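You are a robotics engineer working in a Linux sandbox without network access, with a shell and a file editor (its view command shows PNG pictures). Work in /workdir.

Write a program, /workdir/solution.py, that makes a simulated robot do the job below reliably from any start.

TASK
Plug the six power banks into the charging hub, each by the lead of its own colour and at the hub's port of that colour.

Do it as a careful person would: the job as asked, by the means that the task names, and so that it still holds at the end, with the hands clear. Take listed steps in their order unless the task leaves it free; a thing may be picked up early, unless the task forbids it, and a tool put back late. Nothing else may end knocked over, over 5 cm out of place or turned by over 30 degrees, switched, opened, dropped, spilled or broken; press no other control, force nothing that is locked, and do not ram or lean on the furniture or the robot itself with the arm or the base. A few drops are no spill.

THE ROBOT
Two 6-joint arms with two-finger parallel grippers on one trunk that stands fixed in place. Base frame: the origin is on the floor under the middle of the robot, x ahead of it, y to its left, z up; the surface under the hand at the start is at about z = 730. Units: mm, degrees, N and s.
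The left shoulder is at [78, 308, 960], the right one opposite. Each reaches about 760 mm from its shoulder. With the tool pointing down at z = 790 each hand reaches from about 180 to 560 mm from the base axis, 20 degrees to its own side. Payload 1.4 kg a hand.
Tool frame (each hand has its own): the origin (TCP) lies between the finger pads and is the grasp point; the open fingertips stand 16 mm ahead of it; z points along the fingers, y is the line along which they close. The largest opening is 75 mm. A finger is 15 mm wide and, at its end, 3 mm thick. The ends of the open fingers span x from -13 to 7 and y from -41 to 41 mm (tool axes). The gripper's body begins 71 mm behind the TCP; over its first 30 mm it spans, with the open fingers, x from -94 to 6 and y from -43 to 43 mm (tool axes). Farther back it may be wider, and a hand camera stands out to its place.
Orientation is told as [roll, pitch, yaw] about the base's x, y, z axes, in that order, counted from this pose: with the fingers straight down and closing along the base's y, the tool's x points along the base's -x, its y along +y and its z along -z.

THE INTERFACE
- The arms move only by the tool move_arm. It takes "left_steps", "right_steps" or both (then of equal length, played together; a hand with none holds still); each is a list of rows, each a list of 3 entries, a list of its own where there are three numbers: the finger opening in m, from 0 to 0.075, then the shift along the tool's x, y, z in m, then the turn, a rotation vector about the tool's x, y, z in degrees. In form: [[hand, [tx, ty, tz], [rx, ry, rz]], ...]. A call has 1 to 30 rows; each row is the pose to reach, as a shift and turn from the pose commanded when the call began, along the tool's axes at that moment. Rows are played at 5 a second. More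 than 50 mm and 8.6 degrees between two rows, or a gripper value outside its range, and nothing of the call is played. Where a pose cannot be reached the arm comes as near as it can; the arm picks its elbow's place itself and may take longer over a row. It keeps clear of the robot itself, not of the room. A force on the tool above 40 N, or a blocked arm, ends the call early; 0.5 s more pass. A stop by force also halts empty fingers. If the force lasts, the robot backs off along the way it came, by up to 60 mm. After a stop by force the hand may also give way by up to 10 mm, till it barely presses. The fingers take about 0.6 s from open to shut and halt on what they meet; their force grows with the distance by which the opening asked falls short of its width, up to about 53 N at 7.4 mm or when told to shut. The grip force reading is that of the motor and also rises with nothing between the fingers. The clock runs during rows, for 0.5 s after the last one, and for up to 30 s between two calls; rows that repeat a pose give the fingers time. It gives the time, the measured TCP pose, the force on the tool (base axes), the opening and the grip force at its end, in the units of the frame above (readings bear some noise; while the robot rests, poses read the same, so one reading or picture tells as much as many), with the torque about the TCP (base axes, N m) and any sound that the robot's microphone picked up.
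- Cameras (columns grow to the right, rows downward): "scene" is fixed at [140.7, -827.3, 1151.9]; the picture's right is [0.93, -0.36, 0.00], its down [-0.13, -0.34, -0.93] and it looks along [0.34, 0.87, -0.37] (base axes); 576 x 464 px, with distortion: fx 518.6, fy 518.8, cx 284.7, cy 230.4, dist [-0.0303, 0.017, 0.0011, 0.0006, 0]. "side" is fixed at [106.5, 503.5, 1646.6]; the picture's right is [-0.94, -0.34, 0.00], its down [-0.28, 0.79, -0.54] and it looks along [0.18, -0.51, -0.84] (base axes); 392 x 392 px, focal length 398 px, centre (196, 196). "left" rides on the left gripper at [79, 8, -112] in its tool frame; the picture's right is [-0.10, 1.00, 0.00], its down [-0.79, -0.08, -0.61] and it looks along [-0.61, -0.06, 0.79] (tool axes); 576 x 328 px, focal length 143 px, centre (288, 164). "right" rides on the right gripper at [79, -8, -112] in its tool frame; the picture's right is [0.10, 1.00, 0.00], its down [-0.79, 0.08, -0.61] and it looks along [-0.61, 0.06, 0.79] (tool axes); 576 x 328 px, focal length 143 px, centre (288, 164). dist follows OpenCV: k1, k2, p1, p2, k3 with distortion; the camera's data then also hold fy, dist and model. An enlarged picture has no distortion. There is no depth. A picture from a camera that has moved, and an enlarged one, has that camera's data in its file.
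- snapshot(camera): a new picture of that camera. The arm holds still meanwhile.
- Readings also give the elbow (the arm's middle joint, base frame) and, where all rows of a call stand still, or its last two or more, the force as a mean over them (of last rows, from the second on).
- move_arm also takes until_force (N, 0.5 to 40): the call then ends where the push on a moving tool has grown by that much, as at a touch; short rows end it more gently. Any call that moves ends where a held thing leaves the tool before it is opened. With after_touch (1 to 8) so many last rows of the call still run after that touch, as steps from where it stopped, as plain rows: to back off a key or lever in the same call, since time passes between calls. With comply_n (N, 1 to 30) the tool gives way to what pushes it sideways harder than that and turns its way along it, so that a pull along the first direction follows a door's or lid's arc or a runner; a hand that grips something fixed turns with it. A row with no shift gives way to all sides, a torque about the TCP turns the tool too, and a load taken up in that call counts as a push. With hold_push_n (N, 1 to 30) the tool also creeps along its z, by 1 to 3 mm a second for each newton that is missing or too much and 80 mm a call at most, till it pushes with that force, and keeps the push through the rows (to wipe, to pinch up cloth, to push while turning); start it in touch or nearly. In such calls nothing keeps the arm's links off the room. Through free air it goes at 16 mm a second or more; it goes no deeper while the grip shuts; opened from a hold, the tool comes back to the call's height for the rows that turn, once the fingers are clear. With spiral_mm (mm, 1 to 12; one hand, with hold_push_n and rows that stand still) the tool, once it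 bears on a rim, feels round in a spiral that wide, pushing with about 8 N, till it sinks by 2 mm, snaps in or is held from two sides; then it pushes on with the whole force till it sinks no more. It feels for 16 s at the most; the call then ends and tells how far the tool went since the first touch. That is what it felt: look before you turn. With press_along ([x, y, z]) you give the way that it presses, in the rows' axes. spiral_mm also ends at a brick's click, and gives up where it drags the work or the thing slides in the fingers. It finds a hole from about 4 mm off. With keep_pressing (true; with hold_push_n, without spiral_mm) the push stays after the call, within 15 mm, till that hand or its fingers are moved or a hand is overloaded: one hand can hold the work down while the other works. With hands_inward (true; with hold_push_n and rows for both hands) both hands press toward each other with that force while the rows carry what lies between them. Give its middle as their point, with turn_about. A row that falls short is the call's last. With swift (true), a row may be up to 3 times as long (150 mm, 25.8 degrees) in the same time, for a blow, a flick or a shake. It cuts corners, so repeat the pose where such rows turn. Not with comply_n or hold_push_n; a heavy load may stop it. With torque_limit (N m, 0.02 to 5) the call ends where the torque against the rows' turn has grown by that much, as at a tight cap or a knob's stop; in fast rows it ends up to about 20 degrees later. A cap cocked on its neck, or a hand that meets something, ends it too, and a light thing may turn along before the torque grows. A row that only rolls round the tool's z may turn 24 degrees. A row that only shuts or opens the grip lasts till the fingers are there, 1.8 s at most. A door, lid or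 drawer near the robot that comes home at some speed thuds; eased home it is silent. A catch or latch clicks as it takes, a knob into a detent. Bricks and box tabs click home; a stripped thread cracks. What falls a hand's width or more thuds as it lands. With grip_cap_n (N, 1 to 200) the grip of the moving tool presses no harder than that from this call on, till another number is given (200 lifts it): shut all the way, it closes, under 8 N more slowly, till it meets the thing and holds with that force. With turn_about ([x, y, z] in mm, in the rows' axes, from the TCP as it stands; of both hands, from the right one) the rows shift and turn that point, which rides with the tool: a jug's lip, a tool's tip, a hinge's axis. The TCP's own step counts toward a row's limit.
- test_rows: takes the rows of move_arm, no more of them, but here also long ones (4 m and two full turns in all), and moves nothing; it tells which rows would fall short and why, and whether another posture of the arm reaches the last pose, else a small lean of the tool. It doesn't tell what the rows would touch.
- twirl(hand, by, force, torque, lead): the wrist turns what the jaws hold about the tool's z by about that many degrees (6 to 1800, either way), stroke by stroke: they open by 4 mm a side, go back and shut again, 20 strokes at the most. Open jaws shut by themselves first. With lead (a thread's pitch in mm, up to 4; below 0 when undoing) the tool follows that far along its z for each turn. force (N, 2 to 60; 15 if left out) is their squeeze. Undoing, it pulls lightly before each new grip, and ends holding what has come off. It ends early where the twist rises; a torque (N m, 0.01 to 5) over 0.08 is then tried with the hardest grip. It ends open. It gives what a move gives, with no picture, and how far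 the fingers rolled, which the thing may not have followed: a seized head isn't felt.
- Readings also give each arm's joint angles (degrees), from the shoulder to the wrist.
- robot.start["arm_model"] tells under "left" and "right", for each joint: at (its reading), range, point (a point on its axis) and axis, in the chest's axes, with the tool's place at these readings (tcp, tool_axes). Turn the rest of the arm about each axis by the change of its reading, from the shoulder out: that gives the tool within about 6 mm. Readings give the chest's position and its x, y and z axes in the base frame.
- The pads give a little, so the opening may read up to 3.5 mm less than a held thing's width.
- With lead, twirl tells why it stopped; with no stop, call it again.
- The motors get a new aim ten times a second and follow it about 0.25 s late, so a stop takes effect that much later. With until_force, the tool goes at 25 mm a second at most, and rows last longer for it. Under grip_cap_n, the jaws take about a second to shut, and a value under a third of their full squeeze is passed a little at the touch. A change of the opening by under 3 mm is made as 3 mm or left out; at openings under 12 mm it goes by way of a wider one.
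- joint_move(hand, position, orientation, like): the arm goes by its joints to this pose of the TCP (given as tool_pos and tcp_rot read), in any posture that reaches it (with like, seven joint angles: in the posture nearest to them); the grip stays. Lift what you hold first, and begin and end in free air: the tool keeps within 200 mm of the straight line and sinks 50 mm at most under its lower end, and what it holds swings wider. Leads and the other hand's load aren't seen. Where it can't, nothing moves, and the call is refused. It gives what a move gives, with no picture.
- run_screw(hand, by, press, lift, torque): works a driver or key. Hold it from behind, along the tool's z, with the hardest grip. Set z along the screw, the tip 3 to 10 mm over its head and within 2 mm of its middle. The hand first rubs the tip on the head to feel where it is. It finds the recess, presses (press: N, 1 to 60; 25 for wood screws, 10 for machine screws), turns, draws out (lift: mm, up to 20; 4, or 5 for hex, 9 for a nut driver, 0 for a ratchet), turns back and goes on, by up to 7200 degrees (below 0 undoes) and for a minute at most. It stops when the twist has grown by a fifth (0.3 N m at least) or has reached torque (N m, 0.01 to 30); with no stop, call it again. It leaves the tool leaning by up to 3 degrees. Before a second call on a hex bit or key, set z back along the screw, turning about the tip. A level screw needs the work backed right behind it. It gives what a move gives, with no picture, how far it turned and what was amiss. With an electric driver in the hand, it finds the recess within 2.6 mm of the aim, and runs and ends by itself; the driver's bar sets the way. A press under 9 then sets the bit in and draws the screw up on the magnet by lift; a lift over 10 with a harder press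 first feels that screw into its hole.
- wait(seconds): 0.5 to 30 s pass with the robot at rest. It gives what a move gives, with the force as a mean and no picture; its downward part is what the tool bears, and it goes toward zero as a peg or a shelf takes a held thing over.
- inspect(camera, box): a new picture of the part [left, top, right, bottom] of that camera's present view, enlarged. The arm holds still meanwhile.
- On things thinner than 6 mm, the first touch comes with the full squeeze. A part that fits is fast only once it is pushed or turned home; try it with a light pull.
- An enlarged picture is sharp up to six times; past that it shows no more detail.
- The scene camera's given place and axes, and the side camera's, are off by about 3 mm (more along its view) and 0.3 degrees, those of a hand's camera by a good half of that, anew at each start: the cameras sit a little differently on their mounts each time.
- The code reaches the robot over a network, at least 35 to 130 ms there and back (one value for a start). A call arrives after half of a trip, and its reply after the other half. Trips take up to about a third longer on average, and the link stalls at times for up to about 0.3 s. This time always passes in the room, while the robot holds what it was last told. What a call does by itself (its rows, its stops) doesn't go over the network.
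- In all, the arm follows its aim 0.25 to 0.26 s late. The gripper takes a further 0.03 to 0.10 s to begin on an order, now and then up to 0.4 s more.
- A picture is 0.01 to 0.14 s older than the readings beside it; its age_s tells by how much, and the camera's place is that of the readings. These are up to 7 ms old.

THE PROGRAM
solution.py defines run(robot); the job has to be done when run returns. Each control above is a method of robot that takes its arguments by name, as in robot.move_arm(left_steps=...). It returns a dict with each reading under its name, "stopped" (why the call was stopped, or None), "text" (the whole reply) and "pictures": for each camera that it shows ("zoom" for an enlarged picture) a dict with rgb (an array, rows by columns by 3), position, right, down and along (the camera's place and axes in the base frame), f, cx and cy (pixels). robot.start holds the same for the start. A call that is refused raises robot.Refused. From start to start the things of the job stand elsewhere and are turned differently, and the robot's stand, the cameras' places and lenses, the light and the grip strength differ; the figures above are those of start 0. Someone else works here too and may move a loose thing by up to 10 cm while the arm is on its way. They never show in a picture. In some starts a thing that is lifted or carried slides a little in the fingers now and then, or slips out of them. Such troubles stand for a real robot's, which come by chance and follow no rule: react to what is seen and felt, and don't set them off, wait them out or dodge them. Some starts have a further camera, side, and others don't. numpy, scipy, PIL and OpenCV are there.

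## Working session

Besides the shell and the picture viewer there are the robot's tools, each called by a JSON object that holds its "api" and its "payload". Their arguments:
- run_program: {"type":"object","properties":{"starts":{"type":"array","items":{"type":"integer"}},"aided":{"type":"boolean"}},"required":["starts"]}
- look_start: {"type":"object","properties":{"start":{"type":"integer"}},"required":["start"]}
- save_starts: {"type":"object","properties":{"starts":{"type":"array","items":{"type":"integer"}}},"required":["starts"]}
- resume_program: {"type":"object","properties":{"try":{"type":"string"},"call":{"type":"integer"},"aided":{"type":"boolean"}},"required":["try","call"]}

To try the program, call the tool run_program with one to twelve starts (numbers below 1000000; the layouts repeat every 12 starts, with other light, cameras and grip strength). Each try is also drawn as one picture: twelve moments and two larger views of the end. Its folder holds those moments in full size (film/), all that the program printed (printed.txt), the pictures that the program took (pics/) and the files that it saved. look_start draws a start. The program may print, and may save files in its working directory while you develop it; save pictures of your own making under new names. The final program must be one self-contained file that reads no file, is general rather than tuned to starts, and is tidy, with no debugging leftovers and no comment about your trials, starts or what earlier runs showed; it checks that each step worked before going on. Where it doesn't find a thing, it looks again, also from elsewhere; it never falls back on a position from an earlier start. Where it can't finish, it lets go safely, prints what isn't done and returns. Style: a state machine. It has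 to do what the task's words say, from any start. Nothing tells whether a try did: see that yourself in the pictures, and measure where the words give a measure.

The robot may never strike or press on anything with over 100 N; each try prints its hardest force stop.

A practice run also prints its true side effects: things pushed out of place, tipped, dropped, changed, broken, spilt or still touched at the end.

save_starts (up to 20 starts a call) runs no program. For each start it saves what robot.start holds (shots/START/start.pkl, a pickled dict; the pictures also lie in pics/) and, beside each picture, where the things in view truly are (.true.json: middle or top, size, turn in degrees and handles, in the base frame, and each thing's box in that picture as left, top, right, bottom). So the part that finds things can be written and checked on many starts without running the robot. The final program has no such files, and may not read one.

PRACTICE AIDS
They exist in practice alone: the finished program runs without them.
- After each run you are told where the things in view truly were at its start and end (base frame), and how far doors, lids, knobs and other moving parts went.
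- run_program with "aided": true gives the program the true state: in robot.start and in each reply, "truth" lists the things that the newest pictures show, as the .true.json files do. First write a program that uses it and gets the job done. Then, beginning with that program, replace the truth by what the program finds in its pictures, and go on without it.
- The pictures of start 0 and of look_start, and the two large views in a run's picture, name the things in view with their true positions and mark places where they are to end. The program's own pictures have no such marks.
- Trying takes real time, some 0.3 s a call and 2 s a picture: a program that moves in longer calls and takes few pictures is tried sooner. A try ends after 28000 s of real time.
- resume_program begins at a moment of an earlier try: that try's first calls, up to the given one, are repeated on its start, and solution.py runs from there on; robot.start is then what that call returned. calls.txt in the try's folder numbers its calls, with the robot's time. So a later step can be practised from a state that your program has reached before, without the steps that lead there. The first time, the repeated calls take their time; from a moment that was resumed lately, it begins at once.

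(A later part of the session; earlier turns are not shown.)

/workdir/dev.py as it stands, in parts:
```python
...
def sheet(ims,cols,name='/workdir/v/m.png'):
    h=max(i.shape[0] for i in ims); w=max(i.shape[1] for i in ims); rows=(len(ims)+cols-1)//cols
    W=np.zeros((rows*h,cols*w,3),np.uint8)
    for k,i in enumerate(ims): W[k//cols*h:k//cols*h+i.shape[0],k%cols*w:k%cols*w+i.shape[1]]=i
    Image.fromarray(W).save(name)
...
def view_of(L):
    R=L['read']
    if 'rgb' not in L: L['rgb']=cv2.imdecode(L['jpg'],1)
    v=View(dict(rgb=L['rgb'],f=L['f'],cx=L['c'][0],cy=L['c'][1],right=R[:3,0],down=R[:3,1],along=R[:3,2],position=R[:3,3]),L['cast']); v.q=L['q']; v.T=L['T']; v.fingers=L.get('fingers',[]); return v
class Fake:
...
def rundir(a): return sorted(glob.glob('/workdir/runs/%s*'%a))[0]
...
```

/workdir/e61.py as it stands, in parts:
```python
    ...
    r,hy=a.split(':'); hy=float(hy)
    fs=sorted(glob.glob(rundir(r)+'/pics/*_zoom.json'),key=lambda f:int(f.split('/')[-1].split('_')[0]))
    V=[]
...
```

{"api": "run_program", "payload": {"starts": [59,60,61,62,63,64]}}

```text
start 59: the program ran to its end; ended at 1023 s after 714 calls; force stops 0; side effects: none; picture: runs/061_start59/film.png
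truly, at the start (base frame, mm): orange lead middle [303.0, 241.0, 733.0]; orange large plug middle [430.0, 238.0, 735.0], turned -84.0 degrees; orange small plug middle [418.0, 274.0, 734.0], turned -88.0 degrees; red lead middle [346.0, 214.0, 733.0]; red large plug middle [464.0, 187.0, 734.0], turned -118.0 degrees; red small plug middle [451.0, 144.0, 734.0], turned -114.0 degrees; blue lead middle [335.0, 51.0, 733.0]; blue large plug middle [455.0, 54.0, 734.0], turned -73.0 degrees; blue small plug middle [452.0, 100.0, 734.0], turned -79.0 degrees; yellow lead middle [296.0, -5.0, 733.0]; yellow large plug middle [419.0, -32.0, 734.0], turned -108.0 degrees; yellow small plug middle [401.0, -63.0, 734.0], turned -105.0 degrees; purple lead middle [354.0, -189.0, 732.0]; purple large plug middle [473.0, -155.0, 734.0], turned -64.0 degrees; purple small plug middle [454.0, -116.0, 734.0], turned -64.0 degrees; green lead middle [349.0, -286.0, 732.0]
truly, at the end (base frame, mm): orange lead middle [409.0, -155.0, 746.0]; orange large plug middle [517.0, -90.0, 763.0], turned -90.0 degrees; orange small plug middle [517.0, -220.0, 764.0], turned -90.0 degrees; red lead middle [434.0, 141.0, 747.0]; red large plug middle [517.0, 18.0, 764.0], turned -90.0 degrees; red small plug middle [518.0, 265.0, 764.0], turned -90.0 degrees; blue lead middle [429.0, -62.0, 745.0]; blue large plug middle [517.0, 54.0, 764.0], turned -89.0 degrees; blue small plug middle [517.0, -175.0, 764.0], turned -90.0 degrees; yellow lead middle [427.0, 61.0, 748.0]; yellow large plug middle [518.0, -54.0, 764.0], turned -90.0 degrees; yellow small plug middle [518.0, 175.0, 764.0], turned -90.0 degrees; purple lead middle [434.0, -142.0, 747.0]; purple large plug middle [518.0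, -18.0, 764.0], turned -90.0 degrees; purple small plug middle [518.0, -265.0, 764.0], turned -90.0 degrees; green lead middle [409.0, 153.0, 747.0]
All six banks are plugged into the hub.

start 60: the program ran to its end; ended at 1146 s after 818 calls; force stops 0; side effects: none; picture: runs/061_start60/film.png
truly, at the start (base frame, mm): orange lead middle [355.0, 100.0, 732.0]; orange large plug middle [474.0, 134.0, 734.0], turned -64.0 degrees; orange small plug middle [455.0, 173.0, 734.0], turned -64.0 degrees; red lead middle [349.0, 65.0, 732.0]; red large plug middle [472.0, 85.0, 734.0], turned -91.0 degrees; red small plug middle [471.0, 41.0, 734.0], turned -91.0 degrees; blue lead middle [361.0, 6.0, 732.0]; blue large plug middle [473.0, -48.0, 734.0], turned -105.0 degrees; blue small plug middle [484.0, -5.0, 734.0], turned -105.0 degrees; yellow lead middle [329.0, -140.0, 732.0]; yellow large plug middle [453.0, -140.0, 734.0], turned -100.0 degrees; yellow small plug middle [445.0, -183.0, 734.0], turned -100.0 degrees; purple lead middle [292.0, -216.0, 732.0]; purple large plug middle [400.0, -277.0, 734.0], turned -109.0 degrees; purple small plug middle [414.0, -236.0, 734.0], turned -109.0 degrees; green lead middle [317.0, -361.0, 732.0]
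truly, at the end (base frame, mm): orange lead middle [426.0, -226.0, 746.0]; orange large plug middle [517.0, -190.0, 764.0], turned -90.0 degrees; orange small plug middle [517.0, -319.0, 764.0], turned -91.0 degrees; red lead middle [435.0, 40.0, 744.0]; red large plug middle [517.0, -82.0, 764.0], turned -90.0 degrees; red small plug middle [517.0, 165.0, 764.0], turned -90.0 degrees; blue lead middle [429.0, -159.0, 747.0]; blue large plug middle [517.0, -46.0, 764.0], turned -90.0 degrees; blue small plug middle [517.0, -275.0, 764.0], turned -90.0 degrees; yellow lead middle [415.0, -29.0, 751.0]; yellow large plug middle [517.0, -154.0, 764.0], turned -90.0 degrees; yellow small plug middle [516.0, 75.0, 764.0], turned 90.0 degrees; purple lead middle [432.0, -240.0, 753.0]; purple large plug middle [518.0, -118.0, 764.0], turned -90.0 degrees; purple small plug middle [516.0, -365.0, 764.0], turned -90.0 degrees; green lead middle [409.0, 49.0, 747.0]
orange large plug: the fingers shut to 6 mm on its cable
yellow small plug: it is not where it was seen
All six banks are plugged into the hub.

start 61: the program ran to its end; ended at 854 s after 656 calls; force stops 1, the hardest at 40 N; side effects: none; picture: runs/061_start61/film.png
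truly, at the start (base frame, mm): orange lead middle [297.0, 267.0, 733.0]; orange large plug middle [414.0, 303.0, 734.0], turned -70.0 degrees; orange small plug middle [397.0, 340.0, 734.0], turned -62.0 degrees; red lead middle [343.0, 228.0, 733.0]; red large plug middle [471.0, 245.0, 734.0], turned -92.0 degrees; red small plug middle [458.0, 201.0, 734.0], turned -86.0 degrees; blue lead middle [347.0, 136.0, 732.0]; blue large plug middle [455.0, 75.0, 734.0], turned -109.0 degrees; blue small plug middle [469.0, 117.0, 734.0], turned -109.0 degrees; yellow lead middle [372.0, 26.0, 732.0]; yellow large plug middle [495.0, 11.0, 734.0], turned -107.0 degrees; yellow small plug middle [482.0, -31.0, 734.0], turned -107.0 degrees; purple lead middle [321.0, -157.0, 732.0]; purple large plug middle [444.0, -140.0, 734.0], turned -72.0 degrees; purple small plug middle [430.0, -98.0, 734.0], turned -72.0 degrees; green lead middle [270.0, -236.0, 732.0]
truly, at the end (base frame, mm): orange lead middle [410.0, -103.0, 747.0]; orange large plug middle [517.0, -40.0, 764.0], turned -90.0 degrees; orange small plug middle [518.0, -170.0, 764.0], turned -90.0 degrees; red lead middle [435.0, 191.0, 746.0]; red large plug middle [517.0, 68.0, 764.0], turned -90.0 degrees; red small plug middle [518.0, 315.0, 764.0], turned -90.0 degrees; blue lead middle [429.0, -11.0, 744.0]; blue large plug middle [517.0, 104.0, 764.0], turned -90.0 degrees; blue small plug middle [517.0, -125.0, 764.0], turned -90.0 degrees; yellow lead middle [428.0, 112.0, 746.0]; yellow large plug middle [517.0, -4.0, 764.0], turned -90.0 degrees; yellow small plug middle [517.0, 225.0, 764.0], turned -90.0 degrees; purple lead middle [436.0, -92.0, 749.0]; purple large plug middle [517.0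, 32.0, 764.0], turned -89.0 degrees; purple small plug middle [517.0, -215.0, 764.0], turned -90.0 degrees; green lead middle [409.0, 199.0, 747.0]
green large plug: the right arm was stopped: stopped in row 6 (right hand): the force on the tool passed its limit at 40 N (the readings are from after the stop); the commanded pose is now the measured one
All six banks are plugged into the hub.

start 62: the program ran to its end; ended at 884 s after 774 calls; force stops 0; side effects: none; picture: runs/061_start62/film.png
truly, at the start (base frame, mm): orange lead middle [251.0, 190.0, 732.0]; orange large plug middle [371.0, 160.0, 734.0], turned -93.0 degrees; orange small plug middle [374.0, 204.0, 734.0], turned -93.0 degrees; red lead middle [350.0, 86.0, 732.0]; red large plug middle [458.0, 147.0, 734.0], turned -71.0 degrees; red small plug middle [473.0, 106.0, 734.0], turned -71.0 degrees; blue lead middle [317.0, -45.0, 733.0]; blue large plug middle [438.0, -20.0, 735.0], turned -63.0 degrees; blue small plug middle [422.0, 23.0, 735.0], turned -70.0 degrees; yellow lead middle [381.0, -15.0, 733.0]; yellow large plug middle [504.0, 2.0, 734.0], turned -91.0 degrees; yellow small plug middle [502.0, -42.0, 734.0], turned -91.0 degrees; purple lead middle [287.0, -131.0, 733.0]; purple large plug middle [387.0, -205.0, 734.0], turned -119.0 degrees; purple small plug middle [405.0, -165.0, 734.0], turned -116.0 degrees; green lead middle [308.0, -302.0, 732.0]
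truly, at the end (base frame, mm): orange lead middle [410.0, -175.0, 756.0]; orange large plug middle [518.0, -140.0, 764.0], turned -90.0 degrees; orange small plug middle [517.0, -270.0, 764.0], turned -90.0 degrees; red lead middle [432.0, 91.0, 748.0]; red large plug middle [517.0, -32.0, 764.0], turned -90.0 degrees; red small plug middle [516.0, 215.0, 764.0], turned -90.0 degrees; blue lead middle [428.0, -112.0, 748.0]; blue large plug middle [518.0, 4.0, 764.0], turned -90.0 degrees; blue small plug middle [517.0, -225.0, 764.0], turned -90.0 degrees; yellow lead middle [427.0, 9.0, 745.0]; yellow large plug middle [517.0, -104.0, 764.0], turned -90.0 degrees; yellow small plug middle [516.0, 125.0, 764.0], turned -90.0 degrees; purple lead middle [435.0, -191.0, 745.0]; purple large plug middle [517.0, -68.0, 764.0], turned -90.0 degrees; purple small plug middle [518.0, -315.0, 764.0], turned -90.0 degrees; green lead middle [408.0, 102.0, 747.0]
blue small plug: it is not where it was seen
All six banks are plugged into the hub.

start 63: the program ran to its end; ended at 852 s after 693 calls; force stops 0; side effects: none; picture: runs/061_start63/film.png
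truly, at the start (base frame, mm): orange lead middle [291.0, 216.0, 732.0]; orange large plug middle [412.0, 243.0, 734.0], turned -67.0 degrees; orange small plug middle [394.0, 284.0, 734.0], turned -67.0 degrees; red lead middle [358.0, 222.0, 734.0]; red large plug middle [483.0, 196.0, 734.0], turned -129.0 degrees; red small plug middle [455.0, 162.0, 734.0], turned -129.0 degrees; blue lead middle [380.0, 39.0, 732.0]; blue large plug middle [504.0, 32.0, 734.0], turned -83.0 degrees; blue small plug middle [498.0, 76.0, 734.0], turned -83.0 degrees; yellow lead middle [373.0, -64.0, 732.0]; yellow large plug middle [486.0, -12.0, 734.0], turned -75.0 degrees; yellow small plug middle [497.0, -54.0, 734.0], turned -75.0 degrees; purple lead middle [313.0, -164.0, 734.0]; purple large plug middle [440.0, -161.0, 735.0], turned -77.0 degrees; purple small plug middle [422.0, -107.0, 734.0], turned -81.0 degrees; green lead middle [353.0, -189.0, 733.0]
truly, at the end (base frame, mm): orange lead middle [409.0, -154.0, 749.0]; orange large plug middle [517.0, -90.0, 764.0], turned -90.0 degrees; orange small plug middle [517.0, -220.0, 764.0], turned -90.0 degrees; red lead middle [435.0, 142.0, 748.0]; red large plug middle [518.0, 18.0, 764.0], turned -90.0 degrees; red small plug middle [516.0, 265.0, 764.0], turned -90.0 degrees; blue lead middle [427.0, -60.0, 747.0]; blue large plug middle [517.0, 54.0, 764.0], turned -90.0 degrees; blue small plug middle [518.0, -175.0, 764.0], turned -90.0 degrees; yellow lead middle [428.0, 60.0, 745.0]; yellow large plug middle [518.0, -54.0, 764.0], turned -90.0 degrees; yellow small plug middle [517.0, 175.0, 764.0], turned -89.0 degrees; purple lead middle [433.0, -140.0, 748.0]; purple large plug middle [518.0,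 -18.0, 764.0], turned -90.0 degrees; purple small plug middle [517.0, -264.0, 764.0], turned -90.0 degrees; green lead middle [409.0, 149.0, 747.0]
All six banks are plugged into the hub.

start 64: the program ran to its end; ended at 799 s after 616 calls; force stops 0; side effects: none; picture: runs/061_start64/film.png
truly, at the start (base frame, mm): orange lead middle [296.0, 288.0, 732.0]; orange large plug middle [400.0, 220.0, 734.0], turned -113.0 degrees; orange small plug middle [417.0, 261.0, 734.0], turned -113.0 degrees; red lead middle [271.0, 121.0, 732.0]; red large plug middle [393.0, 144.0, 734.0], turned -90.0 degrees; red small plug middle [393.0, 100.0, 734.0], turned -90.0 degrees; blue lead middle [382.0, 77.0, 734.0]; blue large plug middle [499.0, 113.0, 734.0], turned -62.0 degrees; blue small plug middle [479.0, 152.0, 734.0], turned -62.0 degrees; yellow lead middle [357.0, 9.0, 732.0]; yellow large plug middle [478.0, -16.0, 734.0], turned -112.0 degrees; yellow small plug middle [462.0, -56.0, 734.0], turned -112.0 degrees; purple lead middle [334.0, -215.0, 732.0]; purple large plug middle [449.0, -183.0, 734.0], turned -69.0 degrees; purple small plug middle [436.0, -139.0, 734.0], turned -59.0 degrees; green lead middle [286.0, -306.0, 732.0]
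truly, at the end (base frame, mm): orange lead middle [410.0, -152.0, 747.0]; orange large plug middle [518.0, -90.0, 764.0], turned -90.0 degrees; orange small plug middle [517.0, -220.0, 764.0], turned -90.0 degrees; red lead middle [434.0, 142.0, 747.0]; red large plug middle [518.0, 18.0, 764.0], turned -90.0 degrees; red small plug middle [517.0, 265.0, 764.0], turned -90.0 degrees; blue lead middle [434.0, -59.0, 746.0]; blue large plug middle [518.0, 54.0, 764.0], turned -90.0 degrees; blue small plug middle [516.0, -175.0, 764.0], turned -90.0 degrees; yellow lead middle [429.0, 61.0, 747.0]; yellow large plug middle [518.0, -54.0, 764.0], turned -90.0 degrees; yellow small plug middle [517.0, 175.0, 764.0], turned -90.0 degrees; purple lead middle [434.0, -140.0, 748.0]; purple large plug middle [518.0, -18.0, 764.0], turned -90.0 degrees; purple small plug middle [517.0, -265.0, 764.0], turned -90.0 degrees; green lead middle [410.0, 124.0, 755.0]
All six banks are plugged into the hub.
```

```bash
cd /workdir && python e61.py 061_start59:0 061_start60:-100 061_start61:50 061_start62:-50 061_start63:0 061_start64:0; grep -n -i "stop" runs/061_start61/calls.txt | head; tail -3 runs/061_start61/calls.txt
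```

```text
654 851.5 s inspect
655 852.4 s move_arm
656 854.4 s move_arm
```

View /workdir/v/m.png

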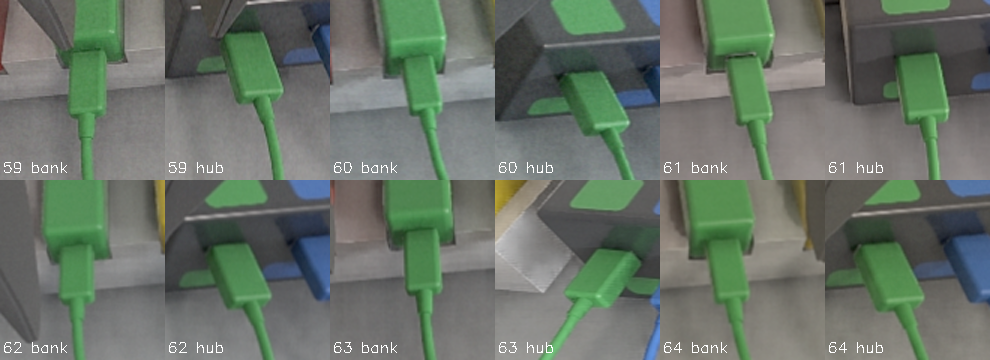

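View /workdir/runs/061_start61/film.png

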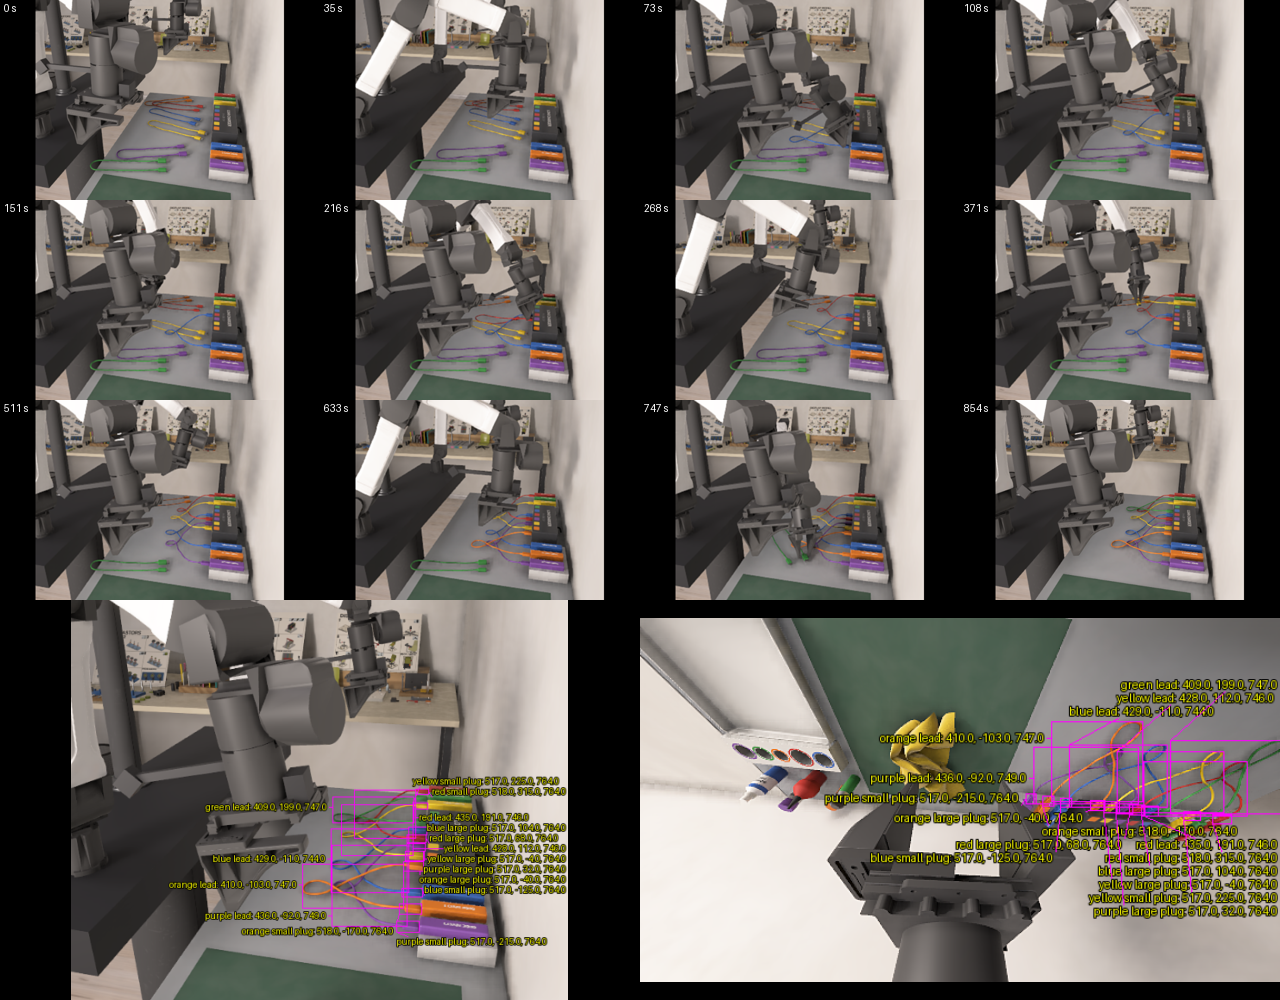

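```bash
cd /workdir && cat > e62.py <<'E'
# e62.py RUN:huby:porty .. : all late zoom pictures that show that port, enlarged
from dev import *
ims=[]
for a in sys.argv[1:]:
    r,hy,y=a.split(':'); hy=float(hy); y=float(y)
    fs=sorted(glob.glob(rundir(r)+'/pics/*_zoom.json'),key=lambda f:int(f.split('/')[-1].split('_')[0]))
    P=np.array([527,hy+y,764.]); n=0
    for f in fs[::-1][:45]:
        j=json.load(open(f))
        d=P-j['position']; u=np.array([d@j['right'],d@j['down']])/(d@j['along'])*j['f']+[j['cx'],j['cy']]
        if d@j['along']<0 or not(40<u[0]<536 and 40<u[1]<288): continue
        im=np.array(Image.open(f[:-4]+'png').convert('RGB'))
        w=int(70*j['f']/(d@j['along']))
        c=cv2.getRectSubPix(im,(w,w),tuple(map(float,u)))
        c=cv2.resize(c[::-1,::-1],(300,300),interpolation=cv2.INTER_CUBIC)
        c=(255*(c/255.)**.75).astype(np.uint8)
        cv2.putText(c,r[-2:]+' #'+f.split('/')[-1].split('_')[0]+' f%d d%d'%(j['f'],d@j['along']),(2,292),0,.5,(255,255,255)); ims.append(c); n+=1
        if n==8: break
sheet(ims,4)
E
python e62.py 061_start61:50:220; grep -n "def review" -A62 src/h_job.py
```

```text
879:    def review(self):
880-        """Looks at the ports, more often where a plug doesn't seem home, and goes back to such a plug."""
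881-        self.end = self.drop = self.held = None
882-        ends = sorted((end for end in self.ends if end.pushed), key=lambda end: -self.arm.sign * end.port[1])
883-        for end in ends:
884-            end.views, end.out = [], 0.0
885-        for end in ends:
886-            for y in end.port[1] + np.array([-15, 15, 0, -8, 8]):
887-                if -3 < end.votes() < 2:
888-                    self.look_down([-30, y, 130], -3)
889-                    view = self.arm.look([-25, y, PORT_HEIGHT], 3)
890-                    for other in ends:
891-                        other.views += [view] * bool(abs(other.port[1] - y) < 95)
892-            if end.shape is SMALL and end.votes() < 2:
893-                end.out = self.station.drawn_out(end.views, end.colour)
894-        dbg('review', ' '.join(COLOURS[e.colour][0] + e.shape.name[0].upper() + str(np.array(e.depths()) - e.shape.seated) + 'OUT%d' % e.out * bool(e.out) for e in ends))  #D
895-        self.reviewed = True
896-        for arm in self.arms:
897-            arm.sounds.clear()
898-        for end in ends:
899-            end.seated = end.votes() > (-3 if end.seated else 1)
900-        for end in ends:
901-            amiss = end.out > 8 and end.repeats < 2 if end.seated else end in self.open_ends()
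902-            if amiss and (depth := np.median(end.depths() or [EMPTY])) > -3:
903-                end.repeats, end.moves = end.repeats + 1, end.moves + 1
904-                self.end, self.grasp, self.reviewed = end, end.port_grasp(depth, TILTS[0]), False
905-                self.use(max(self.arms, key=lambda arm: arm.reserve(self.grasp.tool_pose(0))))
906-                return self.regrip
907-        return self.scan
908-
909-    def regrip(self):
910-        """Takes hold of a plug that is in its port but not home, and slides its bank back if that has come out."""
911-        arm, grasp, out = self.arm, self.grasp, self.end.out
912-        arm.offsets, arm.opening, self.lead, self.tries = arm.usual_offsets, grasp.opening, np.zeros(6), 0
913-        above, near, *steps = (drawn(out) @ grasp.tool_pose(height) for height in (70, 35, 24, 16, 0))
914-        arm.move(above, near)
915-        self.marks = self.station.parts({self.end.colour: out})
916-        if not arm.register(arm.look(self.end.port, 2.4), self.marks, least=40):
917-            raise Trouble('its port does not show')
918-        for step in steps:
919-            arm.move(step, lead=self.lead, pace=5)
920-            self.lead = self.lead + 0.7 * (arm.joints(step) - arm.q)
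921-        arm.grip(0)
922-        dbg('  gap', arm.gap, carry(inv(drawn(out) @ grasp.frame()), arm.fingertips()))  #D
923-        if not self.holding_flat():
924-            raise Trouble(f'the fingers shut to {arm.gap:.0f} mm on it')
925-        self.held, self.regripped = inv(arm.where()) @ drawn(out) @ grasp.plug.T, True
926-        if out:
927-            arm.move(pose([-out, 0, 0]) @ grasp.tool_pose(0), grasp.tool_pose(0), lead=self.lead, pace=5)
928-            self.marks = self.station.parts()
929-        return self.push
930-
931-    def recover(self):
932-        """Gets clear. A plug that was on its way to its port is laid on a free place; any other is let go of."""
933-        arm = self.arm
934-        carried = self.end and self.held is not None and not (self.end.seated or self.regripped) and self.holding()
935-        if carried and arm.fingertips()[2] > 12 and self.depth() < 1.5:
936-            back = pose([min(-90 - arm.fingertips()[0], 0), 0, 0]) @ arm.where()
937-            if self.drop is None:
938-                self.drop = self.any_place()
939-                arm.move(back, pose([0, 0, CARRY_HEIGHT - arm.fingertips()[2]]) @ back, pace=10, rest=0)
940-                return self.shift
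941-            arm.move(back, pose([0, 0, 5 - arm.fingertips()[2]]) @ back, pace=10)
```

View /workdir/v/m.png

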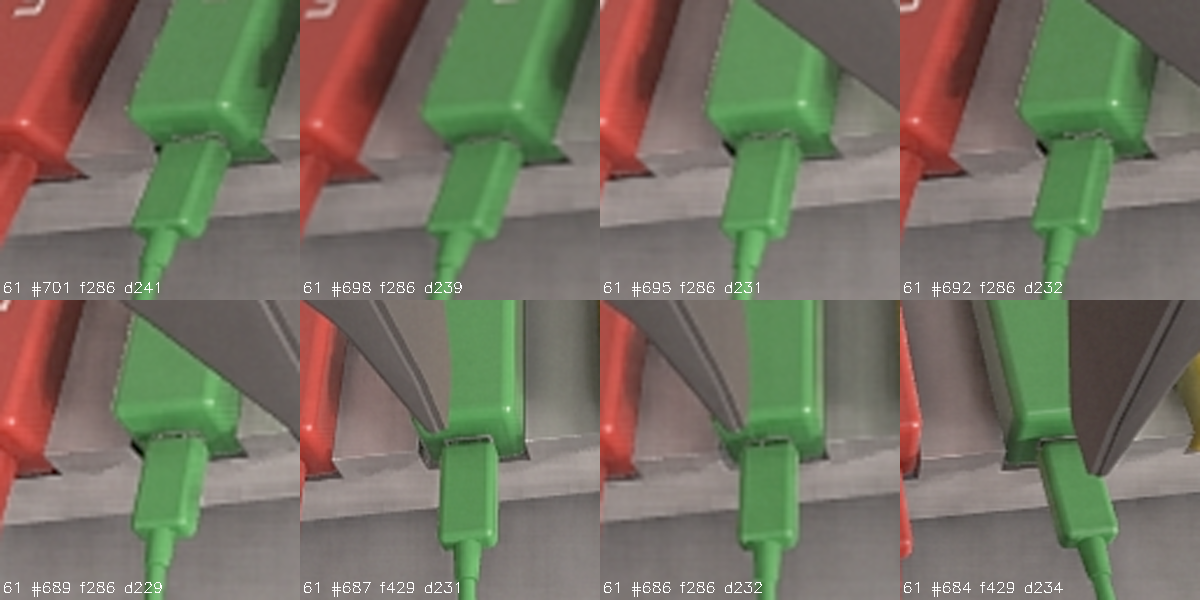

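```bash
cd /workdir; grep -n "def push" -A62 src/h_job.py
```

```text
839:    def push(self):
840-        """Pushes the plug till it snaps home, and once more if it stays short of the stop.
841-
842-        One that is far in without a snap is let go of and looked at. Any other is drawn out.
843-        """
844-        arm, end = self.arm, self.end
845-        end.pushed, self.reviewed = True, False
846-        arm.sounds.discard('snap')
847-        for _ in range(2):
848-            self.press(2, end.shape.force)
849-            end.seated = 'snap' in arm.sounds
850-            depth = self.tip_offset()[0]
851-            dbg('  F', end.shape.force)  #D
852-            if not 2 < depth < end.shape.seated - 0.3:
853-                break
854-        if end.seated or self.regripped or depth > end.shape.seated - 2.5:
855-            return self.release
856-        self.press(-10, -14 if depth > 2 else -5)
857-        return self.withdraw
858-
859-    def withdraw(self):
860-        """Takes the plug back from its port, to offer it again. A stretched arm soon leaves it to the other."""
861-        arm, end = self.arm, self.end
862-        arm.move(end.at_port(-25) @ inv(self.held), end.staged @ inv(self.held), pace=10, rest=0)
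863-        self.tries += 1
864-        stretched = end.tilts[arm] > min(end.tilts.values())
865-        if self.tries < (2 if stretched else 4):
866-            return self.offer
867-        if stretched:
868-            del end.tilts[arm]
869-        raise Trouble('it does not go into its port')
870-
871-    def release(self):
872-        """Takes the load off the plug in its port, and lets go of it."""
873-        arm, end = self.arm, self.end
874-        arm.move(end.at_port(self.depth()) @ inv(self.held), lead=self.lead, rest=1)
875-        arm.grip(2 * end.shape.half[1] + 10)
876-        arm.move(pose([0, 0, 25]) @ arm.where(), pose([-10, 0, 70]) @ arm.where(), pace=18, rest=0)
877-        return self.scan if end.seated else self.review
878-
879-    def review(self):
880-        """Looks at the ports, more often where a plug doesn't seem home, and goes back to such a plug."""
881-        self.end = self.drop = self.held = None
882-        ends = sorted((end for end in self.ends if end.pushed), key=lambda end: -self.arm.sign * end.port[1])
883-        for end in ends:
884-            end.views, end.out = [], 0.0
885-        for end in ends:
886-            for y in end.port[1] + np.array([-15, 15, 0, -8, 8]):
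887-                if -3 < end.votes() < 2:
888-                    self.look_down([-30, y, 130], -3)
889-                    view = self.arm.look([-25, y, PORT_HEIGHT], 3)
890-                    for other in ends:
891-                        other.views += [view] * bool(abs(other.port[1] - y) < 95)
892-            if end.shape is SMALL and end.votes() < 2:
893-                end.out = self.station.drawn_out(end.views, end.colour)
894-        dbg('review', ' '.join(COLOURS[e.colour][0] + e.shape.name[0].upper() + str(np.array(e.depths()) - e.shape.seated) + 'OUT%d' % e.out * bool(e.out) for e in ends))  #D
895-        self.reviewed = True
896-        for arm in self.arms:
897-            arm.sounds.clear()
898-        for end in ends:
899-            end.seated = end.votes() > (-3 if end.seated else 1)
900-        for end in ends:
901-            amiss = end.out > 8 and end.repeats < 2 if end.seated else end in self.open_ends()
```

```bash
cd /workdir && grep -n "def votes" -B32 -A22 src/h_job.py | grep -v "#D"; cat runs/061_start61/printed.txt; sed -n 560,656p runs/061_start61/calls.txt | tr '\n' ';'; ls runs/061_start61; ls runs/061_start61/pics | tail -5
```

```text
86-
87-        hook is the last of these where it would wrap round that lead and drag it along on the way to its port.
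88-        """
89-        self.line = plan.follow(self.colour, flat(self.plug.T)) if self.plug else []
90-        covers = plan.covers(self.colour, self.line[:64])
91-        self.under = {colour: step for step, colour in covers.items()}
92-        around = {end.colour for end in ends if end.seated and end.outward(self.port) < 1}
93-        self.hook = max((step for step, colour in covers.items() if colour not in around and 4 < step < 45
94-                         and norm(self.line[step] - self.port) > 200 and self.moves < 3), default=0)
95-
96-    def depth_in(self, view):
97-        """How far the plug is in its port, by where a view from above shows the back of its body; None if it doesn't.
98-
99-        A plug that leans to one side in the hub counts as less far in.
100-        """
101-        length, width, height = self.shape.half
102-        u, v, places = cells(drawn(self.out) @ self.at_port(self.shape.seated) @ pose([-length, 0, 0.8 - height]),
103-                             (-11, 10), (-width - 6, width + 6), 0.25)
104-        kinds = view.kinds_at(places, [])
105-        own = kinds == self.colour
106-        wide = own.sum(1) * 0.25 > width + 3.3
107-        if wide.sum() < 10:
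108-            return EMPTY if (kinds[(u > 0) & (abs(v) < width)] == BARE).mean() > 0.8 else None
109-        back = wide.argmax()
110-        aside = abs(np.median(v[back:back + 16][own[back:back + 16]]))
111-        whole = own[back + 6:back + 16].sum() * 0.25 > 10 * (2 * width - 2)
112-        lean = max(aside - 1.5, 0) * (whole and self.shape is LARGE)
113-        return self.shape.seated + u[back, 0] - 1.2 - lean if back and aside < 3 + 3 * whole else None
114-
115-    def depths(self):
116-        return [depth for view in self.views if (depth := self.depth_in(view)) is not None]
117-
118:    def votes(self):
119-        """How many more of its views show the plug home than show it short of that."""
120-        allowed = (1.4 if self.shape is LARGE else 1.8) + 0.7 * self.repeats
121-        return sum(1 if depth > self.shape.seated - allowed else -1 for depth in self.depths())
122-
123-
124-class Job:
125-    """The state machine. Each state is a method that does one step, checks it and returns the next state."""
126-
127-    def __init__(self, robot):
128-        self.robot = robot
129-        self.arms = [Arm(robot, side) for side in ('left', 'right')]
130-        self.station = Station(self.arms)
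131-        self.ends = []
132-        self.arm = self.end = self.plan = self.grasp = self.tug = self.drop = None
133-        self.held = self.lead = self.seat_view = self.marks = None
134-        self.setbacks = self.tries = 0
135-        self.reviewed, self.regripped = True, False
136-
137-    def run(self):
138-        """Steps through the states. Whatever goes wrong in one of them, the arm gets clear and looks again."""
139-        state = self.survey
green large plug: the right arm was stopped: stopped in row 6 (right hand): the force on the tool passed its limit at 40 N (the readings are from after the stop); the commanded pose is now the measured one
All six banks are plugged into the hub.
560 743.5 s move_arm;561 745.3 s move_arm;562 745.4 s inspect;563 747.3 s move_arm;564 747.4 s inspect;565 748.9 s move_arm;566 750.5 s move_arm;567 754.5 s move_arm;568 754.6 s inspect;569 754.9 s inspect;570 756.2 s move_arm;571 757.8 s move_arm;572 757.9 s inspect;573 760.2 s move_arm;574 760.4 s inspect;575 763.8 s move_arm;576 763.9 s inspect;577 767.7 s move_arm;578 767.8 s inspect;579 768.9 s move_arm;580 770.3 s move_arm;581 771.9 s move_arm;582 774.1 s move_arm;583 776.0 s move_arm;584 776.0 s inspect;585 777.5 s move_arm;586 777.6 s inspect;587 777.9 s inspect;588 779.9 s move_arm;589 780.0 s test_rows;590 784.8 s move_arm;591 784.9 s inspect;592 785.2 s inspect;593 787.8 s move_arm;594 789.2 s move_arm;595 791.0 s move_arm;596 791.1 s inspect;597 793.4 s move_arm;598 793.5 s inspect;599 795.8 s move_arm;600 795.9 s inspect;601 797.4 s move_arm;602 799.0 s move_arm;603 804.8 s move_arm;604 804.9 s inspect;605 805.1 s inspect;606 806.5 s move_arm;607 808.0 s move_arm;608 808.1 s inspect;609 810.5 s move_arm;610 810.6 s inspect;611 814.0 s move_arm;612 814.0 s inspect;613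 817.0 s move_arm;614 817.1 s inspect;615 820.0 s move_arm;616 820.1 s inspect;617 823.0 s move_arm;618 823.1 s inspect;619 826.9 s move_arm;620 827.0 s inspect;621 828.1 s move_arm;622 829.5 s move_arm;623 831.1 s move_arm;624 832.9 s move_arm;625 833.0 s inspect;626 833.3 s inspect;627 834.5 s move_arm;628 834.6 s inspect;629 834.9 s inspect;630 836.3 s move_arm;631 836.4 s inspect;632 836.8 s inspect;633 838.1 s move_arm;634 838.1 s inspect;635 838.5 s inspect;636 839.6 s move_arm;637 839.7 s inspect;638 840.0 s inspect;639 841.1 s move_arm;640 841.1 s inspect;641 841.5 s inspect;642 842.8 s move_arm;643 842.9 s inspect;644 843.3 s inspect;645 844.4 s move_arm;646 844.5 s inspect;647 845.0 s inspect;648 847.2 s move_arm;649 849.5 s move_arm;650 849.6 s inspect;651 849.9 s inspect;652 850.9 s move_arm;653 851.0 s inspect;654 851.5 s inspect;655 852.4 s move_arm;656 854.4 s move_arm;calls.txt
film
film.png
pics
printed.txt
solution.py
706_zoom.png
708_zoom.json
708_zoom.png
709_zoom.json
709_zoom.png
```

```bash
cd /workdir && cat > e63.py <<'E'
# e63.py RUN:huby .. : for every bank port, the last review picture that looks most squarely at it
from dev import *
ims=[]
for a in sys.argv[1:]:
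    r,hy=a.split(':'); hy=float(hy)
    fs=sorted(glob.glob(rundir(r)+'/pics/*_zoom.json'),key=lambda f:int(f.split('/')[-1].split('_')[0]))
    V=[]
    for f in fs[::-1]:
        j=json.load(open(f))
        if abs(j['f']-429)<10 and j['position'][2]>930: V.append((f,j))
        elif abs(j['f']-286)>10: break
    for y in (265,220,175,-175,-220,-265):
        P=np.array([527,hy+y,764.]); best=None
        for f,j in V:
            d=P-j['position']; u=np.array([d@j['right'],d@j['down']])/(d@j['along'])*j['f']+[j['cx'],j['cy']]
            if not(50<u[0]<526 and 50<u[1]<278): continue
            im=np.array(Image.open(f[:-4]+'png').convert('RGB'))
            c=cv2.getRectSubPix(im,(100,100),tuple(map(float,u)))
            s=(c.max(2).astype(int)-c.min(2)>45).mean()-abs(d[1])/600
            if best is None or s>best[0]: best=s,c
        c=cv2.resize(best[1][::-1,::-1],(200,200),interpolation=cv2.INTER_CUBIC) if best else np.zeros((200,200,3),np.uint8)
        c=(255*(c/255.)**.75).astype(np.uint8)
        cv2.putText(c,r[-2:],(2,192),0,.5,(255,255,255)); ims.append(c)
sheet(ims,6)
E
python e63.py 061_start59:0 061_start60:-100 061_start61:50 061_start62:-50 061_start63:0 061_start64:0
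```

```text
(no output)
```

View /workdir/v/m.png

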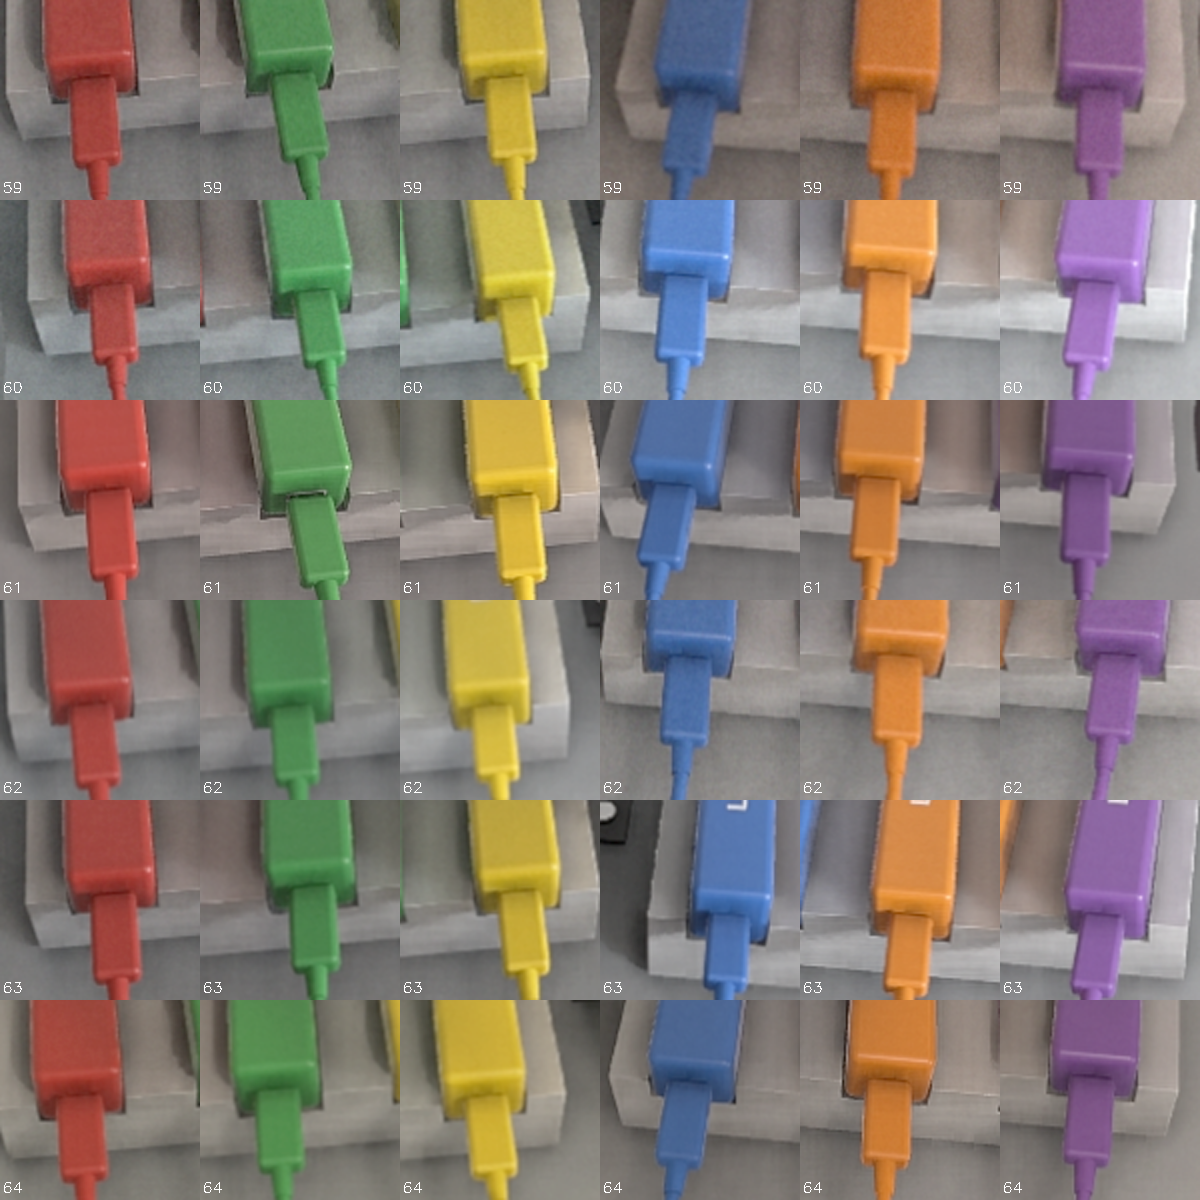

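```bash
cd /workdir && cat > e64.py <<'E'
# e64.py RUN:huby:porty:from:to : zoom pictures in that range that show that port, enlarged
from dev import *
ims=[]
for a in sys.argv[1:]:
    r,hy,y,lo,hi=a.split(':'); hy=float(hy); y=float(y)
    fs=sorted(glob.glob(rundir(r)+'/pics/*_zoom.json'),key=lambda f:int(f.split('/')[-1].split('_')[0]))
    P=np.array([522,hy+y,764.]); n=0
    for f in fs:
        k=int(f.split('/')[-1].split('_')[0])
        if not int(lo)<=k<=int(hi): continue
        j=json.load(open(f))
        d=P-j['position']; u=np.array([d@j['right'],d@j['down']])/(d@j['along'])*j['f']+[j['cx'],j['cy']]
        if d@j['along']<0 or not(10<u[0]<566 and 10<u[1]<318): continue
        im=np.array(Image.open(f[:-4]+'png').convert('RGB'))
        w=int(80*j['f']/(d@j['along']))
        c=cv2.getRectSubPix(im,(w,w),tuple(map(float,u)))
        c=cv2.resize(c[::-1,::-1],(300,300),interpolation=cv2.INTER_CUBIC)
        c=(255*(c/255.)**.75).astype(np.uint8)
        cv2.putText(c,r[-2:]+' #%d'%k+' f%d d%d'%(j['f'],d@j['along']),(2,292),0,.5,(255,255,255)); ims.append(c); n+=1
sheet(ims[:16],4)
E
python e64.py 061_start61:50:220:655:684; grep -n "def press" -A32 src/h_job.py | grep -v "#D"; grep -n "def tip_offset" -A22 src/h_job.py| grep -v "#D"; grep -n "^SMALL\|^LARGE" src/*.py
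```

```text
477:    def press(self, depth, force):
478-        """Aims the tip at that depth, and lets a force along the port rise and fall again.
479-
480-        The force points a little down, which keeps a bank in its rack.
481-        """
482-        q, lead = self.joints_at(depth) + self.lead, self.arm.lead_for([force, 0, -0.13 * max(force, 0)], self.end.port)
483-        shares = (0.15, 0.3, 0.45, 0.6, 0.7, 0.8, 0.9, 1, 1, 0.8, 0.6, 0.4, 0.2, 0.1, 0.1)
484-        self.arm.play([self.arm.chain.forward(q + lead * share) for share in shares], may_stall=True)
485-
486-    # ---- states
487-
488-    def survey(self):
489-        """Finds the hub, calibrates both arms by it, and finds the banks."""
490-        station = self.station
491-        for y, x in ((-20, 400), (-140, 400), (80, 400), (-80, 330), (40, 330), (-260, 380)):
492-            if station.hub_colours is None:
493-                arm = self.use(self.arms[1])
494-                arm.move(arm.within_reach(inv(arm.station) @ tool([x, y, 900], 30)))
495-                station.sight(arm, arm.look(carry(inv(arm.station), [x + 140, y, 750]), 1.6))
496-        if station.hub_colours is None:
497-            raise Trouble('the hub does not show')
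498-        higher = 15 * self.setbacks
499-        for arm in self.arms[::-1]:
500-            self.use(arm)
501-            seen = 0
502-            for x, y, z, tilt, yaw in ((-70, 60, 120, 35, 0), (-90, 20, 90, 40, 15), (-90, 200, 130, 25, -20)):
503-                arm.move(arm.within_reach(tool([x, arm.sign * y, z + higher], tilt, arm.sign * yaw)))
504-                seen += station.sight(arm, arm.look([0, 0, 25], 2))
505-            if seen < 2:
506-                raise Trouble(f'the hub does not show from the {arm.side}')
507-            for y in (200, 240):
508-                arm.move(arm.within_reach(tool([-90, arm.sign * y, 130 + higher], 30)))
509-                view = arm.look([0, arm.sign * 160, 30], 2)
451:    def tip_offset(self):
452-        """Looks at the port, and gives where the held plug's tip is from its mouth."""
453-        arm = self.arm
454-        self.check_grip()
455-        view = arm.look(self.end.port - [0, 0, 5], 3)
456-        arm.register(view, self.marks, (2, 1, 0.6), least=35)
457-        offset = carry(arm.where() @ self.held, self.end.shape.tip) - self.end.port
459-        return offset
460-
461-    def depth(self):
462-        """How far the held plug's tip is past the line of the ports."""
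463-        return carry(self.arm.where() @ self.held, self.end.shape.tip)[0]
464-
465-    def joints_at(self, depth):
466-        """The joint angles that put the held plug in line with its port, with its tip that far in."""
467-        return self.arm.joints(self.end.at_port(depth) @ inv(self.held))
468-
469-    def touch(self, depths, force):
470-        """Draws the tip back, and brings it up to the port through these depths, in the end with a light force."""
471-        arm = self.arm
472-        sway = np.eye(6)[0] * np.sign(self.joints_at(-12) - self.joints_at(0)) * 0.7
473-        aims = [self.joints_at(depth) + self.lead + sway * np.clip(-depth / 4 - 2, 0, 1) for depth in depths]
src/c_things.py:26:LARGE = Shape('large', (25.7, 15.9, 8.9), 9.0, 22)
src/c_things.py:27:SMALL = Shape('small', (23.8, 12.35, 8.0), 6.5, 21)
```

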